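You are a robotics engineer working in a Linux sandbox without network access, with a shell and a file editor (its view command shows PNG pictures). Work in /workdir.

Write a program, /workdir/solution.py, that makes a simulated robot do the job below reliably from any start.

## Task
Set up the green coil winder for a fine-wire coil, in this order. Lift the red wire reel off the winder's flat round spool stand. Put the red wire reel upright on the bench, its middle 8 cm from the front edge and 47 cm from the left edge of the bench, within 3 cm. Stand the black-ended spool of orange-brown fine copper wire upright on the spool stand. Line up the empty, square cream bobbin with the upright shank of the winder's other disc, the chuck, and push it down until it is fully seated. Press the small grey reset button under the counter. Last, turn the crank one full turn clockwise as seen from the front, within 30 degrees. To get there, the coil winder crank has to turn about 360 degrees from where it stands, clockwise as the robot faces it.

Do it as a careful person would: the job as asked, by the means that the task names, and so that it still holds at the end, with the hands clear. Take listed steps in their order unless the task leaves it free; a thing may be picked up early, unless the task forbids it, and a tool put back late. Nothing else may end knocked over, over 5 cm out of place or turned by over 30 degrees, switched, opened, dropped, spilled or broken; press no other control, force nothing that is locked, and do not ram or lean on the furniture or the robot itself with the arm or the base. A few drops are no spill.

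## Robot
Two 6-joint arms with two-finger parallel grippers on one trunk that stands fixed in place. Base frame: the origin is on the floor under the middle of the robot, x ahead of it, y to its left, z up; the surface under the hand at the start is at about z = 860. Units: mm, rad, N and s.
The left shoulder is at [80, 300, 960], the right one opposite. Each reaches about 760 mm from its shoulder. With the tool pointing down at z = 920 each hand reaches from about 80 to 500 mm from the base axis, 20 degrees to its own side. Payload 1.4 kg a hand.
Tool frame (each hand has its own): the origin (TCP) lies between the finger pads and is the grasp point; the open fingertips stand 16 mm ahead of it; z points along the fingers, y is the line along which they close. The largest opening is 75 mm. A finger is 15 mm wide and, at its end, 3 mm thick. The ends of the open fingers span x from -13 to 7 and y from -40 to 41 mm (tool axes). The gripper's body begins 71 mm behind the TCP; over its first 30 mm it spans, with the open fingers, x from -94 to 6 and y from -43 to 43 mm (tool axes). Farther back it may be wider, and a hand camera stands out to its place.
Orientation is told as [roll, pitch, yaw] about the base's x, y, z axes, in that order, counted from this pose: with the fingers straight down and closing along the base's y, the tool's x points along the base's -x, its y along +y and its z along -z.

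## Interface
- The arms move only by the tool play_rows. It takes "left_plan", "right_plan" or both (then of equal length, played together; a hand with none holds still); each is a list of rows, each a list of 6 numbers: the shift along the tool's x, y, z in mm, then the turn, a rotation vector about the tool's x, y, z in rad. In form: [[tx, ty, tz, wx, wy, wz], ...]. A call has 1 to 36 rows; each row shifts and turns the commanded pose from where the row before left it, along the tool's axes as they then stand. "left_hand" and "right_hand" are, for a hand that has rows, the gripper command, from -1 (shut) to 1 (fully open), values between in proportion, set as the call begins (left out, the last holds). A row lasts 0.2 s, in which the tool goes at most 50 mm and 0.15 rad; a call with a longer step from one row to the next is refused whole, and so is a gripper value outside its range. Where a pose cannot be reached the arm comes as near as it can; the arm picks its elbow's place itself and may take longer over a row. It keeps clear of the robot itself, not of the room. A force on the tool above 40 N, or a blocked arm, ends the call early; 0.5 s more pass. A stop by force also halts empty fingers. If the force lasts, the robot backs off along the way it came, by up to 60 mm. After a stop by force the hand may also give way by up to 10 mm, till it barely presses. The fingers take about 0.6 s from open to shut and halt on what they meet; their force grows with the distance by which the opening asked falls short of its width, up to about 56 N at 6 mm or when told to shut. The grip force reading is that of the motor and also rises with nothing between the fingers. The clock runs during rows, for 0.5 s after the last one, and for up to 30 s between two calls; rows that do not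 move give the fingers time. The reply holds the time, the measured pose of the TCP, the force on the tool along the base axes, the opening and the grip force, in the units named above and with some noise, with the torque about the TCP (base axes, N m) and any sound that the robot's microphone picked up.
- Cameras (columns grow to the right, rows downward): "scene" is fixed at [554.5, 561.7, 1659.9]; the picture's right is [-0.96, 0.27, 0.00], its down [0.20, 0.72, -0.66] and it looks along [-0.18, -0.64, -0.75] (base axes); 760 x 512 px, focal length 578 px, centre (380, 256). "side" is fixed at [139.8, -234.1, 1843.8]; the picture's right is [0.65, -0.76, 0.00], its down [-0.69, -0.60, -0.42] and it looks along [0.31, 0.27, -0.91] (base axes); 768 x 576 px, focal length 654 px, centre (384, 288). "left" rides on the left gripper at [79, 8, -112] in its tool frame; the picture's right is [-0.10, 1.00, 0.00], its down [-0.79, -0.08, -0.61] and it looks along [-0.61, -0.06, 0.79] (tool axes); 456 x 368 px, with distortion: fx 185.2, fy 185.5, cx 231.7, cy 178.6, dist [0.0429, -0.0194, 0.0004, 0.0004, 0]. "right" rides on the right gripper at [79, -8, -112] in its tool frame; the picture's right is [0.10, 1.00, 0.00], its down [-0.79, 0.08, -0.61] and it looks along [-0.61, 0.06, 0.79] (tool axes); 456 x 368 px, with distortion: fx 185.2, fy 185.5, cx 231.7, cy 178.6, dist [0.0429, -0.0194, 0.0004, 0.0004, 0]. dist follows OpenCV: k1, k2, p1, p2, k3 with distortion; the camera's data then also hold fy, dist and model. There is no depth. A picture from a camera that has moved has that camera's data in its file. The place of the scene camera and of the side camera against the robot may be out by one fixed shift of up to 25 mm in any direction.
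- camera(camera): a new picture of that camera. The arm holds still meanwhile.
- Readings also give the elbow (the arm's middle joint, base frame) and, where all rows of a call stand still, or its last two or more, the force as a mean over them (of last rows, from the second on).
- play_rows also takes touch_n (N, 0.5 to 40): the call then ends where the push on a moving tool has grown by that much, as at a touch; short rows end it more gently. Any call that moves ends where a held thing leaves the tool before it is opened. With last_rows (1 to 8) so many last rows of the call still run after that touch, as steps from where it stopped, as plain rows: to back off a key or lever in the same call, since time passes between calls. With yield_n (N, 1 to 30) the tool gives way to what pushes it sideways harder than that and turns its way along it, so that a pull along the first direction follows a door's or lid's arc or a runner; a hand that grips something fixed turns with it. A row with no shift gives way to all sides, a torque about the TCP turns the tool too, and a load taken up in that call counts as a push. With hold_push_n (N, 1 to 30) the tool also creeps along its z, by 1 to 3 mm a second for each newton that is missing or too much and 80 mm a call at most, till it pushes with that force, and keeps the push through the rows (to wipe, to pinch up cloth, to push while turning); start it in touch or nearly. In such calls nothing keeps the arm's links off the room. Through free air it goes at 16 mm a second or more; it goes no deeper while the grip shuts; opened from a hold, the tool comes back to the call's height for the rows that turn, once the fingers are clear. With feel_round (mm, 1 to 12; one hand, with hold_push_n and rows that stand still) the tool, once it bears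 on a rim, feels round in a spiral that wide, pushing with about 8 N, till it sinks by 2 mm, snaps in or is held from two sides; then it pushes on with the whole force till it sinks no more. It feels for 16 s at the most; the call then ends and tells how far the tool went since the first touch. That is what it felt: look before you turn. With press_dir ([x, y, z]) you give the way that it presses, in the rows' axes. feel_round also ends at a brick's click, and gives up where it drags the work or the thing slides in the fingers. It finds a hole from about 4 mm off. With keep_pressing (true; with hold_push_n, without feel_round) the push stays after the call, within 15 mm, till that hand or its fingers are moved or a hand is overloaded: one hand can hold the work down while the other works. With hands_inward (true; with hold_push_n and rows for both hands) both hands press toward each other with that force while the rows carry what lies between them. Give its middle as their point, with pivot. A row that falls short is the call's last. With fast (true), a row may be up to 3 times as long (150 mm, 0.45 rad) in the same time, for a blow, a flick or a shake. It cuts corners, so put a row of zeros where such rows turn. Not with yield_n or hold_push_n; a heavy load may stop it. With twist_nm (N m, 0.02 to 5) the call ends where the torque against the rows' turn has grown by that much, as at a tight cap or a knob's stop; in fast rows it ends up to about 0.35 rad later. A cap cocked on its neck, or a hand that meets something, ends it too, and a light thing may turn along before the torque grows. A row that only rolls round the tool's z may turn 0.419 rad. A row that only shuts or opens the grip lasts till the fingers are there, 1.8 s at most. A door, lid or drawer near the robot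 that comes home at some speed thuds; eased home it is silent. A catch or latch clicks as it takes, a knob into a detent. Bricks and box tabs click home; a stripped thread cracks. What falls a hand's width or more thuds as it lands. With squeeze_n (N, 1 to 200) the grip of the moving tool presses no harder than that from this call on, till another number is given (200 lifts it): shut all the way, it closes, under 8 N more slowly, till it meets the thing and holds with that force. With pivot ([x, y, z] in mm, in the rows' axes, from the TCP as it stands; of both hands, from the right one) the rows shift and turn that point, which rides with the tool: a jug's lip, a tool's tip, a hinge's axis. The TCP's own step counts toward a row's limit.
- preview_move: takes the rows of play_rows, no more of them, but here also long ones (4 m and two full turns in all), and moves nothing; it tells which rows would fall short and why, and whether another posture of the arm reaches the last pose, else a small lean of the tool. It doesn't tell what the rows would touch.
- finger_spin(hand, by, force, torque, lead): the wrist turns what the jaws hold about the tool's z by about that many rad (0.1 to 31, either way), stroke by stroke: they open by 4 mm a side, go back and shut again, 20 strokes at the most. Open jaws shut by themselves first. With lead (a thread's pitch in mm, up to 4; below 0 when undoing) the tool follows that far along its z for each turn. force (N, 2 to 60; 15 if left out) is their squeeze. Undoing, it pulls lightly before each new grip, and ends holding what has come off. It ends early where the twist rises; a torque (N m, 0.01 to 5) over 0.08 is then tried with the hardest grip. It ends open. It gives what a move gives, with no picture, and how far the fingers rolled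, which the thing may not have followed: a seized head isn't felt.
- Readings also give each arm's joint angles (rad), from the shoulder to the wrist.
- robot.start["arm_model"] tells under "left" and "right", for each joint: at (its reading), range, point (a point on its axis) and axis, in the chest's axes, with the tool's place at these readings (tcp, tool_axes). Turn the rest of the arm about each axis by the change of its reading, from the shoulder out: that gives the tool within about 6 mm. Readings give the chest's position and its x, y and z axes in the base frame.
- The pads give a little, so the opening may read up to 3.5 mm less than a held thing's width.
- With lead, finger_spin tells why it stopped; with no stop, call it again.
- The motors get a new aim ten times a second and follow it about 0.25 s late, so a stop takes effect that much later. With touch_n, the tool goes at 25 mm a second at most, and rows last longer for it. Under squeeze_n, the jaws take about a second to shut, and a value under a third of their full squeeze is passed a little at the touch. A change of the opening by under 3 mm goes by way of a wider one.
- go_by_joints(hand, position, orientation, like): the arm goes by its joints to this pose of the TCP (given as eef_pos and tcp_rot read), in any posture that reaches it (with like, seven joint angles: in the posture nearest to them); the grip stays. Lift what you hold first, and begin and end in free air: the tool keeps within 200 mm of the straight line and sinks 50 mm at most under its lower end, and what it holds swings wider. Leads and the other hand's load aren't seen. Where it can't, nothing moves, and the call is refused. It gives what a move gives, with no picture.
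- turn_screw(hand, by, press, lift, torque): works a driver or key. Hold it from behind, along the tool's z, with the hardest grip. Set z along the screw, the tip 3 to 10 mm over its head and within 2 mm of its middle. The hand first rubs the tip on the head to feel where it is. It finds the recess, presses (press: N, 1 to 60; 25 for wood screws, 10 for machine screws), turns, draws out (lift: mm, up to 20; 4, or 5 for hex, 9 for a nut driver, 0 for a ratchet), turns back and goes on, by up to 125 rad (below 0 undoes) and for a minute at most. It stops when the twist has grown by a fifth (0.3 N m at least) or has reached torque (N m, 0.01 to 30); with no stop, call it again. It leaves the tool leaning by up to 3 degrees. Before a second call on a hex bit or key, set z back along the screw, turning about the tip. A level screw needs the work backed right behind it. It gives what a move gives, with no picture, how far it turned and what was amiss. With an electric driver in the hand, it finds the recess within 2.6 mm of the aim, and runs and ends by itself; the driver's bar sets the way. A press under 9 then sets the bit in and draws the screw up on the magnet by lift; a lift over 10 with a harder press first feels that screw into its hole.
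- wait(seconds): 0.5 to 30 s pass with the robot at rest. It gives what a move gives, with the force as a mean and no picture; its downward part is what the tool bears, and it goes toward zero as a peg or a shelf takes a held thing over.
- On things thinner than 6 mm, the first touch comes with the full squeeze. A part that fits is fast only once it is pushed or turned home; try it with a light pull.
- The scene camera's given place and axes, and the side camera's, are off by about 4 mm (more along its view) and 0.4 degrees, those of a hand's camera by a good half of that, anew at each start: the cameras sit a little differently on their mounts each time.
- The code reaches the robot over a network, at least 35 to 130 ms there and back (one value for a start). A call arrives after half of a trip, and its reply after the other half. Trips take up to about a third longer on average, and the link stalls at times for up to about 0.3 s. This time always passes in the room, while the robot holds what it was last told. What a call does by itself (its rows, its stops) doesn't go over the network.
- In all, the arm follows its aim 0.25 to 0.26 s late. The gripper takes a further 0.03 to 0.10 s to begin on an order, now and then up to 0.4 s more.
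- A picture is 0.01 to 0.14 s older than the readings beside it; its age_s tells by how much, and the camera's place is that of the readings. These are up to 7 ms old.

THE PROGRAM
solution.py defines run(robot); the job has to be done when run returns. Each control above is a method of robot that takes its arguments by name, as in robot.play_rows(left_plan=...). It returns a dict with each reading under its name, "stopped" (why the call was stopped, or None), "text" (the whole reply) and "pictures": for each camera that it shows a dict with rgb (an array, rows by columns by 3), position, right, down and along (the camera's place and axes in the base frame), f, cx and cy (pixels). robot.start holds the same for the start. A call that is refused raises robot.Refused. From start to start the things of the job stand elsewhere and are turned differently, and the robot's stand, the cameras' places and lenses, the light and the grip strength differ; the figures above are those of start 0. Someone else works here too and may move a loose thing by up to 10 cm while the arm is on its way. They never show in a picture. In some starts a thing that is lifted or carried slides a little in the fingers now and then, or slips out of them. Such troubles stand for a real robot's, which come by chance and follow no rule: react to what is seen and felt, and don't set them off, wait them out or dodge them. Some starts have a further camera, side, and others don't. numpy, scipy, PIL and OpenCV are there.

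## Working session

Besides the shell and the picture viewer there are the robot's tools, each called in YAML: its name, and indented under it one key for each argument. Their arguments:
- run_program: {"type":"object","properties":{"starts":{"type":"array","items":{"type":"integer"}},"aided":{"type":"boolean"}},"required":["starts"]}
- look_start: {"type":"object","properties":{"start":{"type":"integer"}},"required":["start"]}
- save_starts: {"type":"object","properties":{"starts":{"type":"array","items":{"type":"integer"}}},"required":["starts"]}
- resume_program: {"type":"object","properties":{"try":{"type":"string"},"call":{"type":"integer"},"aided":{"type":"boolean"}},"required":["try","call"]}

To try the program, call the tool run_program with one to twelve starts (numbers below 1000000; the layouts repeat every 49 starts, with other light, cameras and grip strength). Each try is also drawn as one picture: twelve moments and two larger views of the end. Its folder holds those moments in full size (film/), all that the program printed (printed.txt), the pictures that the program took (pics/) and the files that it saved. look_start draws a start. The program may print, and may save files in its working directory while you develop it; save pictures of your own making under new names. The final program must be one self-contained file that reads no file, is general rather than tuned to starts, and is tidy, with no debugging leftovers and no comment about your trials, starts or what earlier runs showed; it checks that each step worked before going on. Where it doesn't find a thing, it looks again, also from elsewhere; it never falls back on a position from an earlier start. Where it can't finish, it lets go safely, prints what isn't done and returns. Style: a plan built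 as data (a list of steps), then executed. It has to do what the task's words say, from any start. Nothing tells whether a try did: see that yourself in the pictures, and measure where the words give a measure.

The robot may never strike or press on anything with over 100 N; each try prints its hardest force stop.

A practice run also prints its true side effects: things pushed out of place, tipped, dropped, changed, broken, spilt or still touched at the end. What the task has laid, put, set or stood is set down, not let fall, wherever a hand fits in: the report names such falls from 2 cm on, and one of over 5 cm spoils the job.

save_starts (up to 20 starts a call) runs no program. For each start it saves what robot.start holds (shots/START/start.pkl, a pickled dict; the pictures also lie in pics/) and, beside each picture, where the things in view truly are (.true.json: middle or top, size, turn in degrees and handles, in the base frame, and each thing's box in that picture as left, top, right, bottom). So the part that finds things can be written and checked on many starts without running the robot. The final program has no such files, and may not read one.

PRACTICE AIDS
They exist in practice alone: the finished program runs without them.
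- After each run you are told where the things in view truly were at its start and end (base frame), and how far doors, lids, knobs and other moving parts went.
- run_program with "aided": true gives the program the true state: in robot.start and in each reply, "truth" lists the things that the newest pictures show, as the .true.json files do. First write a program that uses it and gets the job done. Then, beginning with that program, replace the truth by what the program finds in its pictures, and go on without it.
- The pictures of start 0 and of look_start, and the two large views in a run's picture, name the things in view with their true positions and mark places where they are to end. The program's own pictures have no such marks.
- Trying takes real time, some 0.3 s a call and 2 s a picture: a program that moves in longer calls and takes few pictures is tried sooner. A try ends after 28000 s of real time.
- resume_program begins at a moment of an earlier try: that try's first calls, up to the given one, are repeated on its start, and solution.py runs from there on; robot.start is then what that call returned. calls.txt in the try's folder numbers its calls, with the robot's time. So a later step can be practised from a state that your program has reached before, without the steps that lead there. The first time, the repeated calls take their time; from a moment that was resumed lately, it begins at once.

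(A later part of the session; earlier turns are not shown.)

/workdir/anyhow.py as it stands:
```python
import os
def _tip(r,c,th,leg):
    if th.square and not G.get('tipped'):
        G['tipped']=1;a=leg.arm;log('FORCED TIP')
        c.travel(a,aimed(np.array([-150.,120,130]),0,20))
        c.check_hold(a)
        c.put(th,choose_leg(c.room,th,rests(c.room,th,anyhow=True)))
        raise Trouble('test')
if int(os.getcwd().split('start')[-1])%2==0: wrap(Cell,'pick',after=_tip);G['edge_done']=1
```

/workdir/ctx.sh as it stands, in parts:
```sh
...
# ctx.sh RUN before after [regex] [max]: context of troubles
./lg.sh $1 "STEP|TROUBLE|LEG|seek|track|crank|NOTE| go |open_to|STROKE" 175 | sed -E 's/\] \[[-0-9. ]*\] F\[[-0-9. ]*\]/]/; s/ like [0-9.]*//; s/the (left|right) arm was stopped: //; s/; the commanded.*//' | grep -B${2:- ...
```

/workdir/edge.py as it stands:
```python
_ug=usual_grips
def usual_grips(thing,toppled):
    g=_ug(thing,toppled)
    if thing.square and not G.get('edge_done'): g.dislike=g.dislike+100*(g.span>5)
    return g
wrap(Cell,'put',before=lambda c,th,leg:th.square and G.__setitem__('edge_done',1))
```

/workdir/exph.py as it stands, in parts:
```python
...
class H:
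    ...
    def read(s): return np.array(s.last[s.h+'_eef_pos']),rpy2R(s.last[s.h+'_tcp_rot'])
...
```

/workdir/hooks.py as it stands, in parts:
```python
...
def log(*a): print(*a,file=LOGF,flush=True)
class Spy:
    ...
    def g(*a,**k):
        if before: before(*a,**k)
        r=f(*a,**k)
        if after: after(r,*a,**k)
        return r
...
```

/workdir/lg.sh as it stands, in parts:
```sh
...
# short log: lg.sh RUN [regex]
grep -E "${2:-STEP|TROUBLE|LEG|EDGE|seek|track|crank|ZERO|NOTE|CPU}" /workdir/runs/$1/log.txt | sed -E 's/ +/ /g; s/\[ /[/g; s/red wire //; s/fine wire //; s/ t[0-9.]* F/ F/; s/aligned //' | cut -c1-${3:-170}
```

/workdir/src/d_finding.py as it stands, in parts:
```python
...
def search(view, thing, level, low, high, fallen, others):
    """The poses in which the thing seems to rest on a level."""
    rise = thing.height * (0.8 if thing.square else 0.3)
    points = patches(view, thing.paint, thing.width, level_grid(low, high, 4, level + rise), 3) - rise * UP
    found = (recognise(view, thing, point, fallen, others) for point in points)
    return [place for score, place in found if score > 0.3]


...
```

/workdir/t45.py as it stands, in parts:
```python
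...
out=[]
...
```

run_program:
  starts: [219,199,179,181,176,178]
  aided: true

```text
start 219: the program ran to its end; ended at 365 s after 177 calls; force stops 0; side effects: none; picture: runs/036_start219/film.png
truly, at the start (base frame, mm): insulated wire reel middle [611.0, -35.0, 1001.0], turned 46.0 degrees; fine copper wire spool middle [475.0, 140.0, 885.0], turned 84.0 degrees; winder spool stand top [610.0, -55.0, 984.0], turned -90.0 degrees; coil bobbin middle [744.0, 205.0, 882.0], turned -128.0 degrees; winder chuck top [590.0, 80.0, 987.0], turned -90.0 degrees; coil winder reset button middle [507.0, 85.0, 898.0], slid to -0.0 (shut 0.0, open 3.0); coil winder crank middle [475.0, -40.0, 899.0], turned to -0.0 degrees (shut 0.0, open 360.0); new field coil middle [518.0, -370.0, 876.0], turned -90.0 degrees; winding bench left drawer middle [584.0, -200.0, 743.0], slid to 0.0 (shut 0.0, open 386.0); varnish brush middle [618.0, -480.0, 867.0], turned -170.0 degrees; varnish tin middle [678.0, -370.0, 890.0], turned -90.0 degrees; coil winder spindle middle [590.0, 80.0, 986.0], turned to 0.0 degrees (shut 0.0, open 360.0)
truly, at the end (base frame, mm): insulated wire reel middle [460.0, -171.0, 877.0], turned 65.0 degrees; fine copper wire spool middle [607.0, -57.0, 1009.0], turned 88.0 degrees; winder spool stand top [610.0, -55.0, 984.0], turned -90.0 degrees; coil bobbin middle [588.0, 81.0, 1009.0], turned -74.0 degrees; winder chuck top [590.0, 80.0, 987.0], turned -74.0 degrees; coil winder reset button middle [507.0, 85.0, 898.0], slid to -0.0 (shut 0.0, open 3.0); coil winder crank middle [475.0, -39.0, 899.0], turned to 362.0 degrees (shut 0.0, open 360.0); new field coil middle [518.0, -370.0, 876.0], turned -90.0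 degrees; varnish brush middle [618.0, -480.0, 867.0], turned -170.0 degrees; coil winder spindle middle [590.0, 80.0, 986.0], turned to 2895.7 degrees (shut 0.0, open 360.0); varnish tin middle [678.0, -370.0, 890.0], turned -90.0 degrees
truly, parts that move: coil winder reset button slides from 0 (shut) to 3 (open) mm: -0 at the start, -0 to 2.8 on the way, -0 at the end; coil winder crank turns from 0 (shut) to 360 (open) degrees: -0 at the start, -0 to 362 on the way, 362 at the end; winding bench left drawer slides from 0 (shut) to 386 (open) mm: 0 at the start, 0 to 0 on the way, 0 at the end; coil winder spindle turns from 0 (shut) to 360 (open) degrees: 0 at the start, 0 to 2895.7 on the way, 2895.7 at the end
Trouble: the right arm was stopped: stopped in row 2 (right hand): the held thing left the tool; the commanded pose is now the measured one.
Trouble: the red wire reel is not between the fingers.
The winder is set up.

start 199: the program ran to its end; ended at 306 s after 158 calls; force stops 0; side effects: none; picture: runs/036_start199/film.png
truly, at the start (base frame, mm): insulated wire reel middle [715.0, 296.0, 1001.0], turned -60.0 degrees; winding bench top [860.0, -350.0, 860.0], turned -90.0 degrees; fine copper wire spool middle [598.0, 501.0, 885.0], turned 108.0 degrees; winder spool stand top [760.0, 295.0, 984.0], turned -90.0 degrees; coil bobbin middle [682.0, 560.0, 882.0], turned 2.0 degrees; winder chuck top [740.0, 430.0, 987.0], turned -90.0 degrees; coil winder reset button middle [657.0, 435.0, 898.0], slid to -0.0 (shut 0.0, open 3.0); coil winder crank middle [625.0, 310.0, 899.0], turned to -0.0 degrees (shut 0.0, open 360.0); varnish brush middle [686.0, -130.0, 867.0], turned -170.0 degrees; new field coil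 middle [586.0, -20.0, 876.0], turned -90.0 degrees; coil winder spindle middle [740.0, 430.0, 986.0], turned to 0.0 degrees (shut 0.0, open 360.0); winding bench left drawer middle [734.0, 150.0, 743.0], slid to 0.0 (shut 0.0, open 386.0); varnish tin middle [746.0, -20.0, 890.0], turned -90.0 degrees
truly, at the end (base frame, mm): insulated wire reel middle [603.0, 181.0, 877.0], turned -46.0 degrees; fine copper wire spool middle [760.0, 295.0, 1009.0], turned 110.0 degrees; winder spool stand top [760.0, 295.0, 984.0], turned -90.0 degrees; coil bobbin middle [738.0, 428.0, 1009.0], turned -6.0 degrees; winder chuck top [740.0, 430.0, 987.0], turned -97.0 degrees; coil winder reset button middle [657.0, 435.0, 898.0], slid to -0.0 (shut 0.0, open 3.0); coil winder crank middle [625.0, 309.0, 899.0], turned to 359.1 degrees (shut 0.0, open 360.0)
truly, parts that move: coil winder reset button slides from 0 (shut) to 3 (open) mm: -0 at the start, -0 to 3 on the way, -0 at the end; coil winder crank turns from 0 (shut) to 360 (open) degrees: -0 at the start, -0.4 to 359.1 on the way, 359.1 at the end; coil winder spindle turns from 0 (shut) to 360 (open) degrees: 0 at the start, -3.6 to 2873.1 on the way, 2873.1 at the end; winding bench left drawer slides from 0 (shut) to 386 (open) mm: 0 at the start, 0 to 0 on the way, 0 at the end
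The winder is set up.

start 179: the program ran to its end; ended at 300 s after 138 calls; force stops 0; side effects: none; picture: runs/036_start179/film.png
truly, at the start (base frame, mm): insulated wire reel middle [598.0, -48.0, 1001.0], turned -160.0 degrees; fine copper wire spool middle [490.0, 237.0, 885.0], turned -139.0 degrees; winder spool stand top [610.0, -55.0, 984.0], turned -90.0 degrees; coil bobbin middle [675.0, 192.0, 882.0], turned -171.0 degrees; winder chuck top [590.0, 80.0, 987.0], turned -90.0 degrees; coil winder reset button middle [507.0, 85.0, 898.0], slid to -0.0 (shut 0.0, open 3.0); coil winder crank middle [475.0, -40.0, 899.0], turned to -0.0 degrees (shut 0.0, open 360.0); new field coil middle [490.0, -330.0, 876.0], turned -90.0 degrees; varnish brush middle [590.0, -440.0, 867.0], turned -170.0 degrees; winding bench left drawer middle [584.0, -200.0, 743.0], slid to 0.0 (shut 0.0, open 386.0); varnish tin middle [650.0, -330.0, 890.0], turned -90.0 degrees; coil winder spindle middle [590.0, 80.0, 986.0], turned to 0.0 degrees (shut 0.0, open 360.0)
truly, at the end (base frame, mm): insulated wire reel middle [461.0, -170.0, 877.0], turned -160.0 degrees; fine copper wire spool middle [608.0, -57.0, 1009.0], turned -147.0 degrees; winder spool stand top [610.0, -55.0, 984.0], turned -90.0 degrees; coil bobbin middle [590.0, 78.0, 1009.0], turned -152.0 degrees; winder chuck top [590.0, 80.0, 987.0], turned -62.0 degrees; coil winder reset button middle [507.0, 85.0, 898.0], slid to -0.0 (shut 0.0, open 3.0); coil winder crank middle [475.0, -38.0, 899.0], turned to 363.5 degrees (shut 0.0, open 360.0); new field coil middle [490.0, -330.0, 876.0], turned -90.0 degrees; varnish brush middle [590.0, -440.0, 867.0], turned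 -170.0 degrees; coil winder spindle middle [590.0, 80.0, 986.0], turned to 2907.7 degrees (shut 0.0, open 360.0); varnish tin middle [650.0, -330.0, 890.0], turned -90.0 degrees
truly, parts that move: coil winder reset button slides from 0 (shut) to 3 (open) mm: -0 at the start, -0 to 2.9 on the way, -0 at the end; coil winder crank turns from 0 (shut) to 360 (open) degrees: -0 at the start, -0 to 363.5 on the way, 363.5 at the end; winding bench left drawer slides from 0 (shut) to 386 (open) mm: 0 at the start, 0 to 0 on the way, 0 at the end; coil winder spindle turns from 0 (shut) to 360 (open) degrees: 0 at the start, 0 to 2907.7 on the way, 2907.7 at the end
The winder is set up.

start 181: the program ran to its end; ended at 296 s after 146 calls; force stops 0; side effects: none; picture: runs/036_start181/film.png
truly, at the start (base frame, mm): insulated wire reel middle [607.0, -42.0, 1001.0], turned 124.0 degrees; fine copper wire spool middle [460.0, 124.0, 885.0], turned 107.0 degrees; winder spool stand top [610.0, -55.0, 984.0], turned -90.0 degrees; coil bobbin middle [666.0, 239.0, 882.0], turned 60.0 degrees; winder chuck top [590.0, 80.0, 987.0], turned -90.0 degrees; coil winder reset button middle [507.0, 85.0, 898.0], slid to -0.0 (shut 0.0, open 3.0); coil winder crank middle [475.0, -40.0, 899.0], turned to -0.0 degrees (shut 0.0, open 360.0); new field coil middle [490.0, -345.0, 876.0], turned -90.0 degrees; varnish brush middle [590.0, -455.0, 867.0], turned -170.0 degrees; varnish tin middle [650.0, -345.0, 890.0], turned -90.0 degrees; winding bench left drawer middle [584.0, -200.0, 743.0], slid to 0.0 (shut 0.0, open 386.0); coil winder spindle middle [590.0, 80.0, 986.0], turned to 0.0 degrees (shut 0.0, open 360.0)
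truly, at the end (base frame, mm): insulated wire reel middle [458.0, -171.0, 877.0], turned 116.0 degrees; fine copper wire spool middle [609.0, -56.0, 1009.0], turned 92.0 degrees; winder spool stand top [610.0, -55.0, 984.0], turned -90.0 degrees; coil bobbin middle [588.0, 80.0, 1009.0], turned 108.0 degrees; winder chuck top [590.0, 80.0, 987.0], turned -71.0 degrees; coil winder reset button middle [507.0, 85.0, 898.0], slid to -0.0 (shut 0.0, open 3.0); coil winder crank middle [475.0, -39.0, 899.0], turned to 362.3 degrees (shut 0.0, open 360.0); new field coil middle [490.0, -345.0, 876.0], turned -90.0 degrees; varnish brush middle [590.0, -455.0, 867.0], turned -170.0 degrees; varnish tin middle [650.0, -345.0, 890.0], turned -90.0 degrees; coil winder spindle middle [590.0, 80.0, 986.0], turned to 2898.6 degrees (shut 0.0, open 360.0)
truly, parts that move: coil winder reset button slides from 0 (shut) to 3 (open) mm: -0 at the start, -0 to 2.6 on the way, -0 at the end; coil winder crank turns from 0 (shut) to 360 (open) degrees: -0 at the start, -0.1 to 362.3 on the way, 362.3 at the end; winding bench left drawer slides from 0 (shut) to 386 (open) mm: 0 at the start, 0 to 0 on the way, 0 at the end; coil winder spindle turns from 0 (shut) to 360 (open) degrees: 0 at the start, -0.7 to 2898.6 on the way, 2898.6 at the end
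The winder is set up.

start 176: the program ran to its end; ended at 517 s after 230 calls; force stops 0; side effects: spool was dropped, not set down; insulated wire reel was let fall 15 cm into its place; picture: runs/036_start176/film.png
truly, at the start (base frame, mm): insulated wire reel middle [622.0, -51.0, 1001.0], turned 29.0 degrees; fine copper wire spool middle [473.0, 231.0, 885.0], turned 164.0 degrees; winder spool stand top [610.0, -55.0, 984.0], turned -90.0 degrees; coil bobbin middle [677.0, 212.0, 882.0], turned -7.0 degrees; winder chuck top [590.0, 80.0, 987.0], turned -90.0 degrees; coil winder reset button middle [507.0, 85.0, 898.0], slid to -0.0 (shut 0.0, open 3.0); coil winder crank middle [475.0, -40.0, 899.0], turned to -0.0 degrees (shut 0.0, open 360.0); new field coil middle [537.0, -370.0, 876.0], turned -90.0 degrees; winding bench left drawer middle [584.0, -200.0, 743.0], slid to 0.0 (shut 0.0, open 386.0); varnish brush middle [637.0, -480.0, 867.0], turned -170.0 degrees; varnish tin middle [697.0, -370.0, 890.0], turned -90.0 degrees; coil winder spindle middle [590.0, 80.0, 986.0], turned to 0.0 degrees (shut 0.0, open 360.0)
truly, at the end (base frame, mm): insulated wire reel middle [457.0, -171.0, 877.0], turned 39.0 degrees; fine copper wire spool middle [608.0, -56.0, 1009.0], turned 142.0 degrees; winder spool stand top [610.0, -55.0, 984.0], turned -90.0 degrees; coil bobbin middle [592.0, 79.0, 1009.0], turned 12.0 degrees; winder chuck top [590.0, 80.0, 987.0], turned -78.0 degrees; coil winder reset button middle [507.0, 85.0, 898.0], slid to -0.0 (shut 0.0, open 3.0); coil winder crank middle [475.0, -39.0, 899.0], turned to 361.4 degrees (shut 0.0, open 360.0); new field coil middle [537.0, -370.0, 876.0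], turned -90.0 degrees; coil winder spindle middle [590.0, 80.0, 986.0], turned to 2891.6 degrees (shut 0.0, open 360.0); varnish brush middle [637.0, -480.0, 867.0], turned -170.0 degrees
truly, parts that move: coil winder reset button slides from 0 (shut) to 3 (open) mm: -0 at the start, -0 to 2.9 on the way, -0 at the end; coil winder crank turns from 0 (shut) to 360 (open) degrees: -0 at the start, -0.1 to 361.4 on the way, 361.4 at the end; winding bench left drawer slides from 0 (shut) to 386 (open) mm: 0 at the start, 0 to 0 on the way, 0 at the end; coil winder spindle turns from 0 (shut) to 360 (open) degrees: 0 at the start, -0.5 to 2891.6 on the way, 2891.6 at the end
Trouble: the right arm was stopped: stopped in row 7 (right hand): the held thing left the tool; the commanded pose is now the measured one.
Trouble: the right arm was stopped: stopped in row 8 (right hand): the held thing left the tool; the commanded pose is now the measured one.
Trouble: the right arm was stopped: stopped in row 14 (right hand): the held thing left the tool; the commanded pose is now the measured one.
Trouble: test.
The winder is set up.

start 178: the program ran to its end; ended at 631 s after 198 calls; force stops 0; side effects: none; picture: runs/036_start178/film.png
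truly, at the start (base frame, mm): insulated wire reel middle [621.0, -48.0, 1001.0], turned -174.0 degrees; fine copper wire spool middle [471.0, 162.0, 885.0], turned 21.0 degrees; winder spool stand top [610.0, -55.0, 984.0], turned -90.0 degrees; coil bobbin middle [541.0, 258.0, 882.0], turned 88.0 degrees; winder chuck top [590.0, 80.0, 987.0], turned -90.0 degrees; coil winder reset button middle [507.0, 85.0, 898.0], slid to -0.0 (shut 0.0, open 3.0); coil winder crank middle [475.0, -40.0, 899.0], turned to -0.0 degrees (shut 0.0, open 360.0); new field coil middle [490.0, -331.0, 876.0], turned -90.0 degrees; varnish brush middle [590.0, -441.0, 867.0], turned -170.0 degrees; varnish tin middle [650.0, -331.0, 890.0], turned -90.0 degrees; winding bench left drawer middle [584.0, -200.0, 743.0], slid to 0.0 (shut 0.0, open 386.0); coil winder spindle middle [590.0, 80.0, 986.0], turned to 0.0 degrees (shut 0.0, open 360.0)
truly, at the end (base frame, mm): insulated wire reel middle [459.0, -168.0, 877.0], turned -166.0 degrees; fine copper wire spool middle [610.0, -55.0, 1009.0], turned -5.0 degrees; winder spool stand top [610.0, -55.0, 984.0], turned -90.0 degrees; coil bobbin middle [591.0, 79.0, 1009.0], turned 127.0 degrees; winder chuck top [590.0, 80.0, 987.0], turned -52.0 degrees; coil winder crank middle [475.0, -37.0, 899.0], turned to 364.8 degrees (shut 0.0, open 360.0); new field coil middle [490.0, -331.0, 876.0], turned -90.0 degrees; varnish brush middle [590.0, -441.0, 867.0], turned -170.0 degrees; varnish tin middle [650.0, -331.0, 890.0], turned -90.0 degrees; coil winder spindle middle [590.0, 80.0, 986.0], turned to 2918.1 degrees (shut 0.0, open 360.0); winding bench left drawer middle [584.0, -200.0, 743.0], slid to 0.0 (shut 0.0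, open 386.0)
truly, parts that move: coil winder reset button slides from 0 (shut) to 3 (open) mm: -0 at the start, -0 to 3 on the way, -0 at the end; coil winder crank turns from 0 (shut) to 360 (open) degrees: -0 at the start, -0 to 364.8 on the way, 364.8 at the end; winding bench left drawer slides from 0 (shut) to 386 (open) mm: 0 at the start, 0 to 0 on the way, 0 at the end; coil winder spindle turns from 0 (shut) to 360 (open) degrees: 0 at the start, -0.3 to 2918.1 on the way, 2918.1 at the end
Trouble: test.
The winder is set up.
```

```bash
cd /workdir; sed -n '/STEP put the red/,/STEP stand/p' runs/036_start176/log.txt | sed -E 's/ +/ /g; s/\[ /[/g; s/ t[0-9.]* F/ F/; s/aligned //; s/red wire //; s/; the commanded.*//' | grep -v "search#\|look#" | cut -c1-160 | head -60
```

```text
STEP put the reel on the bench
LEG reel right cost 2.4 hand [-0. -0. 5.5 -0. 67.5 0. ] grasp [32.5 -131.6 146.4 -0. 67.9 -0.1] leave [-130.2 -250.7 23. 7.5 67.5 0. ] to [-130.2 -250.7 17.5] y
 r open_to 74 F[1.9 0.5 1.3] w75.2 g0.0
 r go 13 to [-128.6 -235.4 189.5 10. 60.3 -1.3] miss [-0.4 -0.5 -1. ] [0. 0.1 -0. ] F[-3.7 -1.8 -1.4] w75.2 g0.1 
 r go 8 to [-23.1 -131.5 183.9 -0. 67.9 -0.1] miss [-1.3 -0.2 -0.8] [0.1 0.2 0.1] F[-4.8 -4.3 -2.7] w75.2 g0.0 
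 track reel sup 0.69 n 100 like 0.64 [36.2 -131.2 142.1] yaw 0.0 lean 0.3 moved [3.7 0.4 1.2] TRUE mid [32. -131. 141.] yaw 29.0 tilt 0
 r go 4 to [8.3 -131.1 166.4 -0. 67.9 -0.1] miss [-1.2 1. -1.7] [-0. 0.2 0. ] F[-4.5 -2.8 -1.2] w75.2 g0.0 
 r go 5 to [36.1 -131.2 147.6 -0. 67.9 -0.1] miss [-0.2 0.9 -1.2] [0. 0.1 0.1] F[-8.7 -3.4 -0.5] w75.2 g0.0 
 track reel sup 0.53 n 42 like 0.45 [36.7 -133.6 143. ] yaw 0.0 lean 0.3 moved [0.5 -2.5 0.9] TRUE mid [32. -131. 141.] yaw 29.0 tilt 0
 r go 2 to [36.6 -133.6 148.5 -0. 67.9 -0.1] miss [0.1 1.3 -1.7] [-0.1 -0. 0.1] F[-1.7 -1.2 0.1] w75.2 g0.0 
 r open_to 0 F[-3.2 -2.1 0.7] w58.2 g52.5
 r go 1 to [36.8 -132.1 146.5 0.6 67.6 -0.4] miss [-0.8 -0.5 1. ] [-0.2 0.4 0. ] F[-2.8 -0.5 -0.7] w58.2 g51.8 
REGAIN [-0.9 -1.1 6.1]
TROUBLE the right arm was stopped: stopped in row 7 (right hand): the held thing left the tool
TROUBLE the reel is not between the fingers
 r go 1 to [36.8 -131.3 179. 0.6 67.9 -0.2] miss [-0.7 -0.2 -1.9] [-0.2 0.4 0. ] F[0.1 0.8 -0.2] w0.0 g40.3 
 r open_to 20 F[-0.1 -0.3 -1.6] w20.0 g0.1
 r go 12 to [-19.1 -132.3 214.9 0.6 67.6 -0.3] miss [0.9 0.1 -2.5] [0. 0.1 0.2] F[4.8 2.7 0.8] w20.0 g0.1 
 r go 21 to [-328.1 -419.5 184.6 30.2 45. 0. ] miss [0.2 0.2 0.4] [-0.1 0.1 -0.1] F[2.1 0.9 0.6] w20.0 g0.0 
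seek reel [29.1 -131.5 140.9] yaw -0.0 lean 0.1 TRUE mid [29. -131. 141.] yaw 32.0 tilt 0
LEG reel right cost 1.8 hand [0. -0. 9.5 -0. 62.5 0. ] grasp [29.1 -131.5 150.4 0. 62.6 0.1] leave [-130.2 -250.7 27. 7.5 62.5 0. ] to [-130.2 -250.7 17.5] yaw 
 r open_to 74 F[-0.1 -1. 1.3] w74.5 g0.1
 r go 21 to [-24.1 -131.6 193. 0. 62.6 0.1] miss [-0.5 0.1 -1.3] [-0.1 0.2 -0. ] F[-2.8 -2.7 -0.9] w74.5 g0.1 
 track reel sup 0.68 n 98 like 0.64 [31.3 -130.8 141.8] yaw 0.0 lean 0.6 moved [2.2 0.7 1. ] TRUE mid [29. -131. 141.] yaw 32.0 tilt 0
 r go 4 to [4.7 -130.8 172.6 0. 62.6 0.1] miss [-0.2 0.7 -1.8] [-0.1 0.4 0. ] F[-5.6 -2.5 -1.1] w74.5 g0.0 
 r go 5 to [31.3 -130.8 151.3 0. 62.6 0.1] miss [-0.3 1.5 -1. ] [0. 0.2 0.1] F[-5.9 -3.4 -1.6] w74.5 g0.0 
 track reel sup 0.61 n 101 like 0.58 [32.2 -130.9 142.4] yaw 0.0 lean 1.2 moved [0.9 -0.1 0.6] TRUE mid [29. -131. 141.] yaw 32.0 tilt 0
 r go 2 to [32.2 -130.9 151.9 0. 62.6 0.1] miss [1.2 1.6 0.7] [0.2 -0.2 0.2] F[0.9 1.4 1.5] w74.5 g0.1 
 r open_to 0 F[-0.8 0.7 2. ] w58.2 g51.8
 r go 1 to [33.7 -129.7 152.7 0.2 62.9 0.3] miss [0.5 0.2 0.8] [-0. 0.1 0. ] F[-2.3 -0.4 -2.3] w58.2 g51.9 
 r go 6 to [33.7 -129.7 184.7 0.2 62.9 0.3] miss [-3.2 -2.1 -6.8] [-1. 1.6 -0. ] F[-7.5 -4.2 -4.6] w58.2 g51.8 
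 r go 1 to [33.7 -129.7 184.7 0.2 62.9 0.3] miss [-2.9 -1. -2.6] [-0.6 1.3 -0.1] F[-1.2 -1.6 -4.8] w58.2 g52.0 
 track reel sup 0.75 n 104 like 0.75 [28.6 -131. 170.9] yaw 0.2 lean 2.3 moved [0.2 0.2 0. ] TRUE mid [26. -131. 170.] yaw 32.0 tilt 2
LEG reel right cost 0.6 hand [1.2 -0.3 10.3 -0. 63.8 0.2] grasp [30.2 -130.7 181.2 22.6 61.5 0.5] leave [-129. -250.8 27.8 7.5 63.8 0.2] to [-130.2 -250.7 17.5]
REGAIN [-1.8 -1. 1.7]
TROUBLE the right arm was stopped: stopped in row 8 (right hand): the held thing left the tool
TROUBLE the reel is not between the fingers
 r go 1 to [-48.6 -193. 204.6 1.4 63.1 0.8] miss [0.1 -0.2 -0.1] [-0. -0. 0.] F[0.3 -0.8 0.1] w0.1 g40.4 
 r open_to 20 F[-0.6 0.5 0.1] w19.9 g0.0
 r go 12 to [-102.1 -194.7 246.6 1.4 63.1 0.8] miss [-0.8 -0.5 -5.9] [-0.4 0.8 -0.1] F[2.6 0.1 -1.4] w19.9 g0.0 
 r go 16 to [-328.1 -419.5 184.6 30.2 45. 0. ] miss [-0.4 0.3 0.4] [-0.2 -0.3 -0.3] F[-0.4 3.3 -2.2] w19.9 g0.1 
seek reel [1.3 -140.7 141. ] yaw -0.0 lean 0.4 TRUE mid [1. -140. 141.] yaw 31.0 tilt 0
LEG reel right cost 1.7 hand [0. -0. 9.5 -0. 55. 0. ] grasp [1.3 -140.6 150.5 -0. 55.2 -0.3] leave [-130.2 -250.7 27. 7.5 55. 0. ] to [-130.2 -250.7 17.5] yaw 0
 r open_to 74 F[0.3 -0.6 -0.2] w74.0 g0.1
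 r go 19 to [-48. -140.4 199.8 -0. 55.2 -0.3] miss [-0. 0.9 -0.9] [-0.1 0.2 -0. ] F[-4.7 -3.9 -2.9] w74.0 g0.0 
 track reel sup 0.75 n 102 like 0.71 [3.7 -140.5 141.7] yaw -0.0 lean 0.7 moved [2.4 0.1 0.6] TRUE mid [1. -140. 141.] yaw 31.0 tilt 0
 r go 4 to [-20.9 -140.4 175.8 -0. 55.2 -0.3] miss [-0.3 0.6 -0.7] [-0.1 0.1 -0.1] F[-5.7 -3.1 -1.5] w74.0 g0.2 
 r go 5 to [3.7 -140.5 151.2 -0. 55.2 -0.3] miss [-0.5 0.3 -1.5] [-0.3 0.2 -0.1] F[-5.9 -3. -2. ] w74.0 g0.2 
 track reel sup 0.64 n 116 like 0.61 [3.2 -140. 142.1] yaw -0.1 lean 0.8 moved [-0.5 0.5 0.5] TRUE mid [1. -140. 141.] yaw 31.0 tilt 0
 r go 1 to [3.2 -140. 151.6 -0. 55.2 -0.3] miss [0. 1.3 -2.2] [0. 0.1 0.2] F[9.3 6.2 2.8] w74.0 g0.0 
 r go 1 to [3.2 -140. 151.6 -0. 55.2 -0.3] miss [-0. -0.8 -0.5] [-0.3 0.2 -0.1] F[-0.6 -0.2 -2.7] w74.0 g0.1 
 r open_to 0 F[2.6 1.6 -0.6] w58.9 g51.7
 r go 1 to [3.3 -140.3 151.4 -0.1 55.1 -0.6] miss [-1.8 0.4 1.3] [0.1 0.6 0.3] F[-0.8 -1. -3. ] w58.9 g51.5 
 r go 6 to [3.3 -140.3 183.4 -0.1 55.1 -0.6] miss [-4.1 -0.7 -4.5] [-0.6 1.1 0.1] F[-3.6 -2.6 -3.4] w58.9 g52.1 
 r go 1 to [3.3 -140.3 183.4 -0.1 55.1 -0.6] miss [-1.9 -2. -0.8] [-0.7 0.6 -0.2] F[-3.6 -1.9 -4.4] w58.9 g52.3 
 track reel sup 0.61 n 87 like 0.60 [0.6 -142.1 173.7] yaw -0.3 lean 2.0 moved [0.5 0.2 0.6] TRUE mid [-1. -142. 173.] yaw 31.0 tilt 1
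LEG reel right cost 0.6 hand [-0.6 -0.1 8.7 0. 56.2 -0.4] grasp [0.4 -142.3 182.5 22.2 54.2 -0.5] leave [-130.8 -250.9 26.2 7.5 56.2 -0.4] to [-130.2 -250.7 17.
REGAIN [-2.3 -0.8 0.5]
TROUBLE the right arm was stopped: stopped in row 14 (right hand): the held thing left the tool
TROUBLE the reel is not between the fingers
```

```bash
cd /workdir; sed -n '/STEP put the red/,/STEP stand/p' runs/036_start176/log.txt | sed -E 's/ +/ /g; s/\[ /[/g; s/ t[0-9.]* F/ F/; s/aligned //; s/red wire //; s/; the commanded.*//' | grep -v "search#\|look#" | cut -c1-160 | tail -n +61 | grep -E "seek|track|LEG|TROUBLE|open_to|NOTE" | head -20; echo; grep -c . runs/036_start176/calls.txt; grep -H "held thing left" runs/0{2[3-9],3}*/printed.txt | cut -d/ -f2 | sort | uniq -c | awk '{printf "%s:%s ",$2,$1}'; echo; ls -d runs/0{2[3-9],3}*/ | wc -l
```

```text
 r open_to 20 F[0.4 -0.3 -0.9] w20.0 g0.0
seek reel [-114.7 -217.6 19.6] yaw -0.0 lean 5.0 TRUE mid [-118. -212. 17.] yaw 40.0 tilt 0
LEG reel right cost 0.7 hand [0. -0. 5.5 -0. 62.5 0. ] grasp [-115.1 -217.3 25.1 7.4 66.2 -3.5] leave [-130.2 -250.7 23. 7.5 62.5 0. ] to [-130.2 -250.7 17.5] y
 r open_to 74 F[-0.4 0.1 -1.9] w74.7 g0.1
 track reel sup 0.79 n 106 like 0.75 [-116.7 -212.1 18.5] yaw -0.0 lean 0.2 moved [-2. 5.6 -1.1] TRUE mid [-118. -212. 17.] yaw 40.0 tilt 0
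 track reel sup 0.60 n 65 like 0.57 [-117. -212.1 19.4] yaw -0.0 lean 0.8 moved [-0.3 -0. 0.9] TRUE mid [-118. -212. 17.] yaw 40.0 tilt 0
 r open_to 0 F[-2.9 -0.1 1.6] w59.6 g51.6
 track reel sup 0.72 n 110 like 0.69 [-116.3 -211.7 49.9] yaw 7.7 lean 1.7 moved [1.1 1.1 -0.3] TRUE mid [-117. -211. 49.] yaw 40.0 tilt 0
LEG reel right cost 0.6 hand [-1.6 -0.8 4.4 0.1 66.2 -2.1] grasp [-117.6 -212.8 54.3 15.3 65.4 -3.7] leave [-131.7 -251.8 21.9 7.6 66.2 -2.1] to [-130.2 -250.7 
 track reel sup 0.72 n 103 like 0.71 [-133.3 -252.2 47.5] yaw 7.7 lean 1.1 moved [0.6 -0.2 0.1] TRUE mid [-135. -251. 46.] yaw 40.0 tilt 1
 track reel sup 0.68 n 99 like 0.67 [-130.6 -253. 50. ] yaw 7.4 lean 0.7 moved [0.2 0.1 0.1] TRUE mid [-133. -253. 49.] yaw 39.0 tilt 0
 track reel sup 0.57 n 43 like 0.54 [-130.7 -252.4 19.3] yaw 7.1 lean 1.2 moved [0.6 0.3 0.5] TRUE mid [-133. -251. 18.] yaw 39.0 tilt 1
 r open_to 74 F[-0.6 0.3 2. ] w74.3 g0.1
 track reel sup 0.75 n 105 like 0.74 [-131.9 -252.4 18.6] yaw 6.9 lean 1.1 moved [-2.5 0.5 -1.1] TRUE mid [-133. -251. 17.] yaw 39.0 tilt 0

230
023_start110:1 023_start111:1 023_start3:1 024_start112:1 024_start115:1 025_start112:2 025_start113:1 026_start135:1 027_start146:1 029_start134:1 029_start183:1 030_start183:1 030_start189:1 030_start190:2 031_start190:1 033_start211:1 034_start223:1 036_start176:3 036_start219:1 
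115
```

```bash
cd /workdir; cat > t68.py <<'E'
import glob,re,numpy as np
for f in sorted(glob.glob('runs/0[123]*/log.txt')):
    if int(f[5:8])<18: continue
    L=open(f).read().split('\n');hand=None
    for i,l in enumerate(L):
        m=re.match(r'LEG (\S+ ?\S* ?\S*) (left|right) cost \S+ hand (\[[^\]]*\])',l)
        if m: th,hand,li=m.group(1),m.group(3),i
        if 'open_to 0 ' in l: shut=i;w=re.search(r'w[\d.]+ g[\d.]+',l).group(0);t0=float(re.search(r' t([\d.]+) ',l).group(1))
        if 'held thing left' in l:
            row=re.search(r'row (\d+)',l).group(1);prev=[x for x in L[shut:i] if ' go ' in x]
            nxt=next((x for x in L[i:] if ' go ' in x or 'open_to' in x),'');t1=re.search(r' t([\d.]+) ',nxt)
            sk=next((re.search(r'TRUE mid (.*)',x) for x in L[i:] if x.startswith('seek')),None)
            print(f[5:-8],th.split()[-1],re.sub(r' +',' ',hand),w,'moves',len(prev),'row',row,'dt',t1 and round(float(t1.group(1))-t0),sk and re.sub(r' +',' ',sk.group(1)))
E
python t68.py
```

```text
Traceback (most recent call last):
  File "/workdir/t68.py", line 13, in <module>
    print(f[5:-8],th.split()[-1],re.sub(r' +',' ',hand),w,'moves',len(prev),'row',row,'dt',t1 and round(float(t1.group(1))-t0),sk and re.sub(r' +',' ',sk.group(1)))
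                  ^^
NameError: name 'th' is not defined. Did you mean: 't0'?
```

```bash
cd /workdir; sed -i 's/hand=None$/hand="?";th="?"/' t68.py; python t68.py
```

```text
018_start3 ? ? w63.2 g36.2 moves 1 row 8 dt 7 [-161. 138. 25.] yaw 103.0 tilt 0
018_start68 ? ? w61.3 g33.9 moves 3 row 11 dt 14 [-120. 14. 25.] yaw -9.0 tilt 0
018_start79 ? ? w58.7 g35.1 moves 3 row 11 dt 13 [ -47. -123. 140.] yaw -98.0 tilt 5
018_start79 ? ? w61.6 g35.5 moves 16 row 1 dt 58 [-133. -250. 17.] yaw -105.0 tilt 0
018_start81 ? ? w62.1 g35.4 moves 12 row 1 dt 46 [-115. -245. 17.] yaw -160.0 tilt 0
018_start88 ? ? w58.8 g32.6 moves 2 row 3 dt 8 [ 35. -136. 141.] yaw -123.0 tilt 0
023_start110 ? ? w57.7 g51.2 moves 10 row 10 dt 38 [-138. -242. 17.] yaw -146.0 tilt 0
023_start111 ? ? w57.9 g50.0 moves 3 row 10 dt 14 [ -33. -154. 148.] yaw 135.0 tilt 26
023_start3 ? ? w62.2 g52.7 moves 1 row 8 dt 7 [-139. 71. 25.] yaw 113.0 tilt 0
024_start112 reel [ 7.7 -0.4 5.8 -0.1 54.3 -0.6] w57.5 g60.1 moves 5 row 11 dt 19 [-129. -250. 17.] yaw 178.0 tilt 180
024_start115 spool [-0. -0. 10. -0. 55. 0.] w62.4 g58.8 moves 1 row 8 dt 7 [-164. 100. 25.] yaw 42.0 tilt 0
025_start112 reel [ 0. -0. 9.5 -0. 50. 0. ] w57.5 g60.1 moves 1 row 7 dt 6 [ -23. -138. 141.] yaw -7.0 tilt 0
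025_start112 reel [ 1.5 0.2 3.7 0.4 67.2 0. ] w57.2 g59.4 moves 3 row 13 dt 12 [-138. -233. 17.] yaw -49.0 tilt 0
025_start113 bobbin [ 0. 0.5 12. 0.2 68.7 -0. ] w49.0 g60.3 moves 3 row 20 dt 14 [-315. 470. -838.] yaw -71.0 tilt 180
026_start135 reel [-0.2 -0.5 4.2 0. 61.2 -0.4] w57.8 g54.0 moves 3 row 7 dt 13 [ 10. -159. 150.] yaw -63.0 tilt 20
027_start146 reel [-0.3 -0.3 10.1 0.1 61.5 -0.3] w57.3 g51.0 moves 3 row 16 dt 15 [-142. -247. 17.] yaw 52.0 tilt 0
029_start134 reel [ 0. -0. 9.5 -0. 50. 0. ] w58.6 g58.7 moves 1 row 7 dt 6 [ -9. -134. 141.] yaw 127.0 tilt 0
029_start183 reel [ 3.1 -0.5 26.5 -0. 54. 0.1] w57.7 g59.4 moves 3 row 14 dt 14 [ -42. -384. 30.] yaw -64.0 tilt 90
030_start183 spool [ 0.2 -0.6 8.6 0.1 49.5 -0.5] w61.4 g58.8 moves 3 row 14 dt 14 [-114. -64. 25.] yaw 87.0 tilt 0
030_start189 reel [ 0.5 0.2 4.8 0.4 64.8 -0.9] w58.5 g49.7 moves 6 row 4 dt 24 [-132. -250. 17.] yaw -8.0 tilt 0
030_start190 reel [ 0. -0. 9.5 -0. 60. 0. ] w57.9 g57.4 moves 1 row 7 dt 7 [ 2. -136. 141.] yaw 136.0 tilt 0
030_start190 reel [-1.2 -0.1 6.4 0.1 54.9 0.6] w57.6 g57.9 moves 3 row 12 dt 13 [-130. -293. 17.] yaw -149.0 tilt 180
031_start190 spool [ 1.5 -0.2 12.6 -0.2 60.4 0.6] w62.6 g57.6 moves 3 row 10 dt 14 [-159. 30. 25.] yaw -44.0 tilt 0
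036_start176 reel [-0. -0. 5.5 -0. 67.5 0. ] w58.2 g52.5 moves 1 row 7 dt 6 [ 29. -131. 141.] yaw 32.0 tilt 0
036_start176 reel [ 1.2 -0.3 10.3 -0. 63.8 0.2] w58.2 g51.8 moves 3 row 8 dt 13 [ 1. -140. 141.] yaw 31.0 tilt 0
036_start176 reel [-0.6 -0.1 8.7 0. 56.2 -0.4] w58.9 g51.7 moves 3 row 14 dt 13 [-118. -212. 17.] yaw 40.0 tilt 0
036_start219 reel [ 0. -0. 5.5 -0. 62.5 0. ] w58.2 g49.8 moves 2 row 2 dt 8 [ 7. -144. 141.] yaw 53.0 tilt 0
036_start219 reel [ 0. -0. 9.5 -0. 55. 0. ] w58.5 g50.2 moves 2 row 1 dt 12 [ 2. -130. 141.] yaw 66.0 tilt 0
```

```bash
cd /workdir; cat > t69.py <<'E'
import glob,re,numpy as np
n=0
for f in sorted(glob.glob('runs/0[23]*/log.txt')):
    if int(f[5:8])<23: continue
    held=False;out=[]
    for l in open(f):
        if 'open_to 0 ' in l: held=True;k=0
        elif 'open_to' in l: held=False
        if 'held thing left' in l: out.append('OUT');held=False
        m=re.search(r'track (?:red wire |fine wire )?(\w+) sup ([\d.]+).*lean ([\d.]+) moved \[([^\]]*)\].*tilt (\d+)',l)
        if m and held:
            d=np.array(m.group(4).split(),float);k+=1;n+=k==1
            if np.linalg.norm(d)>4.5: out.append(f'{m.group(1)}#{k} {d.round().astype(int).tolist()} t{m.group(5)}'.replace(', ',','))
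    if out: print(f[5:-8],*out)
print(n,'picks')
E
python t69.py | cut -c1-170
```

```text
023_start100 reel#1 [-5,0,4] t1
023_start102 reel#1 [-7,-2,-1] t0 reel#5 [10,1,4] t2
023_start105 bobbin#2 [16,13,-5] t28
023_start106 reel#1 [-2,4,2] t7 spool#2 [-4,2,1] t2 spool#3 [5,-1,0] t1
023_start110 OUT
023_start111 reel#1 [-5,0,-1] t1 OUT
023_start3 OUT
024_start112 reel#2 [-9,0,-1] t177 reel#5 [8,0,-2] t179 reel#1 [-6,-1,3] t179 OUT
024_start113 reel#1 [-7,0,-1] t2
024_start115 OUT bobbin#1 [6,2,-4] t20 bobbin#2 [5,0,-4] t16
025_start112 OUT OUT
025_start113 OUT
025_start118 bobbin#1 [4,-1,-1] t0
026_start123 spool#3 [-5,0,0] t1 spool#5 [5,0,0] t3
026_start127 spool#2 [-4,0,0] t0
026_start135 OUT
027_start138 reel#7 [6,0,3] t2 reel#8 [-6,0,-3] t0 reel#13 [6,0,3] t2
027_start139 spool#4 [4,2,0] t3
027_start144 bobbin#1 [5,-7,-5] t20
027_start146 OUT
029_start134 OUT
029_start164 bobbin#1 [3,-4,1] t1
029_start175 spool#1 [-5,0,0] t0
029_start183 reel#1 [-3,0,-16] t1 OUT
030_start175 bobbin#1 [9,-6,2] t3
030_start183 OUT spool#2 [5,1,-1] t1
030_start188 reel#6 [6,2,4] t1
030_start189 OUT
030_start190 OUT OUT
031_start190 OUT bobbin#2 [7,2,-7] t20 bobbin#2 [-4,0,-4] t5 bobbin#3 [8,0,1] t3
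032_start194 spool#6 [5,0,0] t2
032_start201 bobbin#2 [4,0,-6] t12
032_start203 bobbin#1 [8,4,-2] t22
035_start183 bobbin#1 [3,-7,5] t9
035_start194 bobbin#1 [4,-4,6] t11
035_start199 reel#4 [5,-1,3] t0 bobbin#1 [6,-3,6] t10
035_start219 bobbin#2 [0,2,-12] t131 bobbin#3 [-6,9,1] t131 bobbin#5 [11,0,-8] t122
036_start176 OUT OUT OUT
036_start179 bobbin#1 [5,0,0] t11
036_start199 spool#6 [4,0,3] t1 bobbin#1 [4,-3,0] t10
036_start219 OUT OUT
300 picks
```

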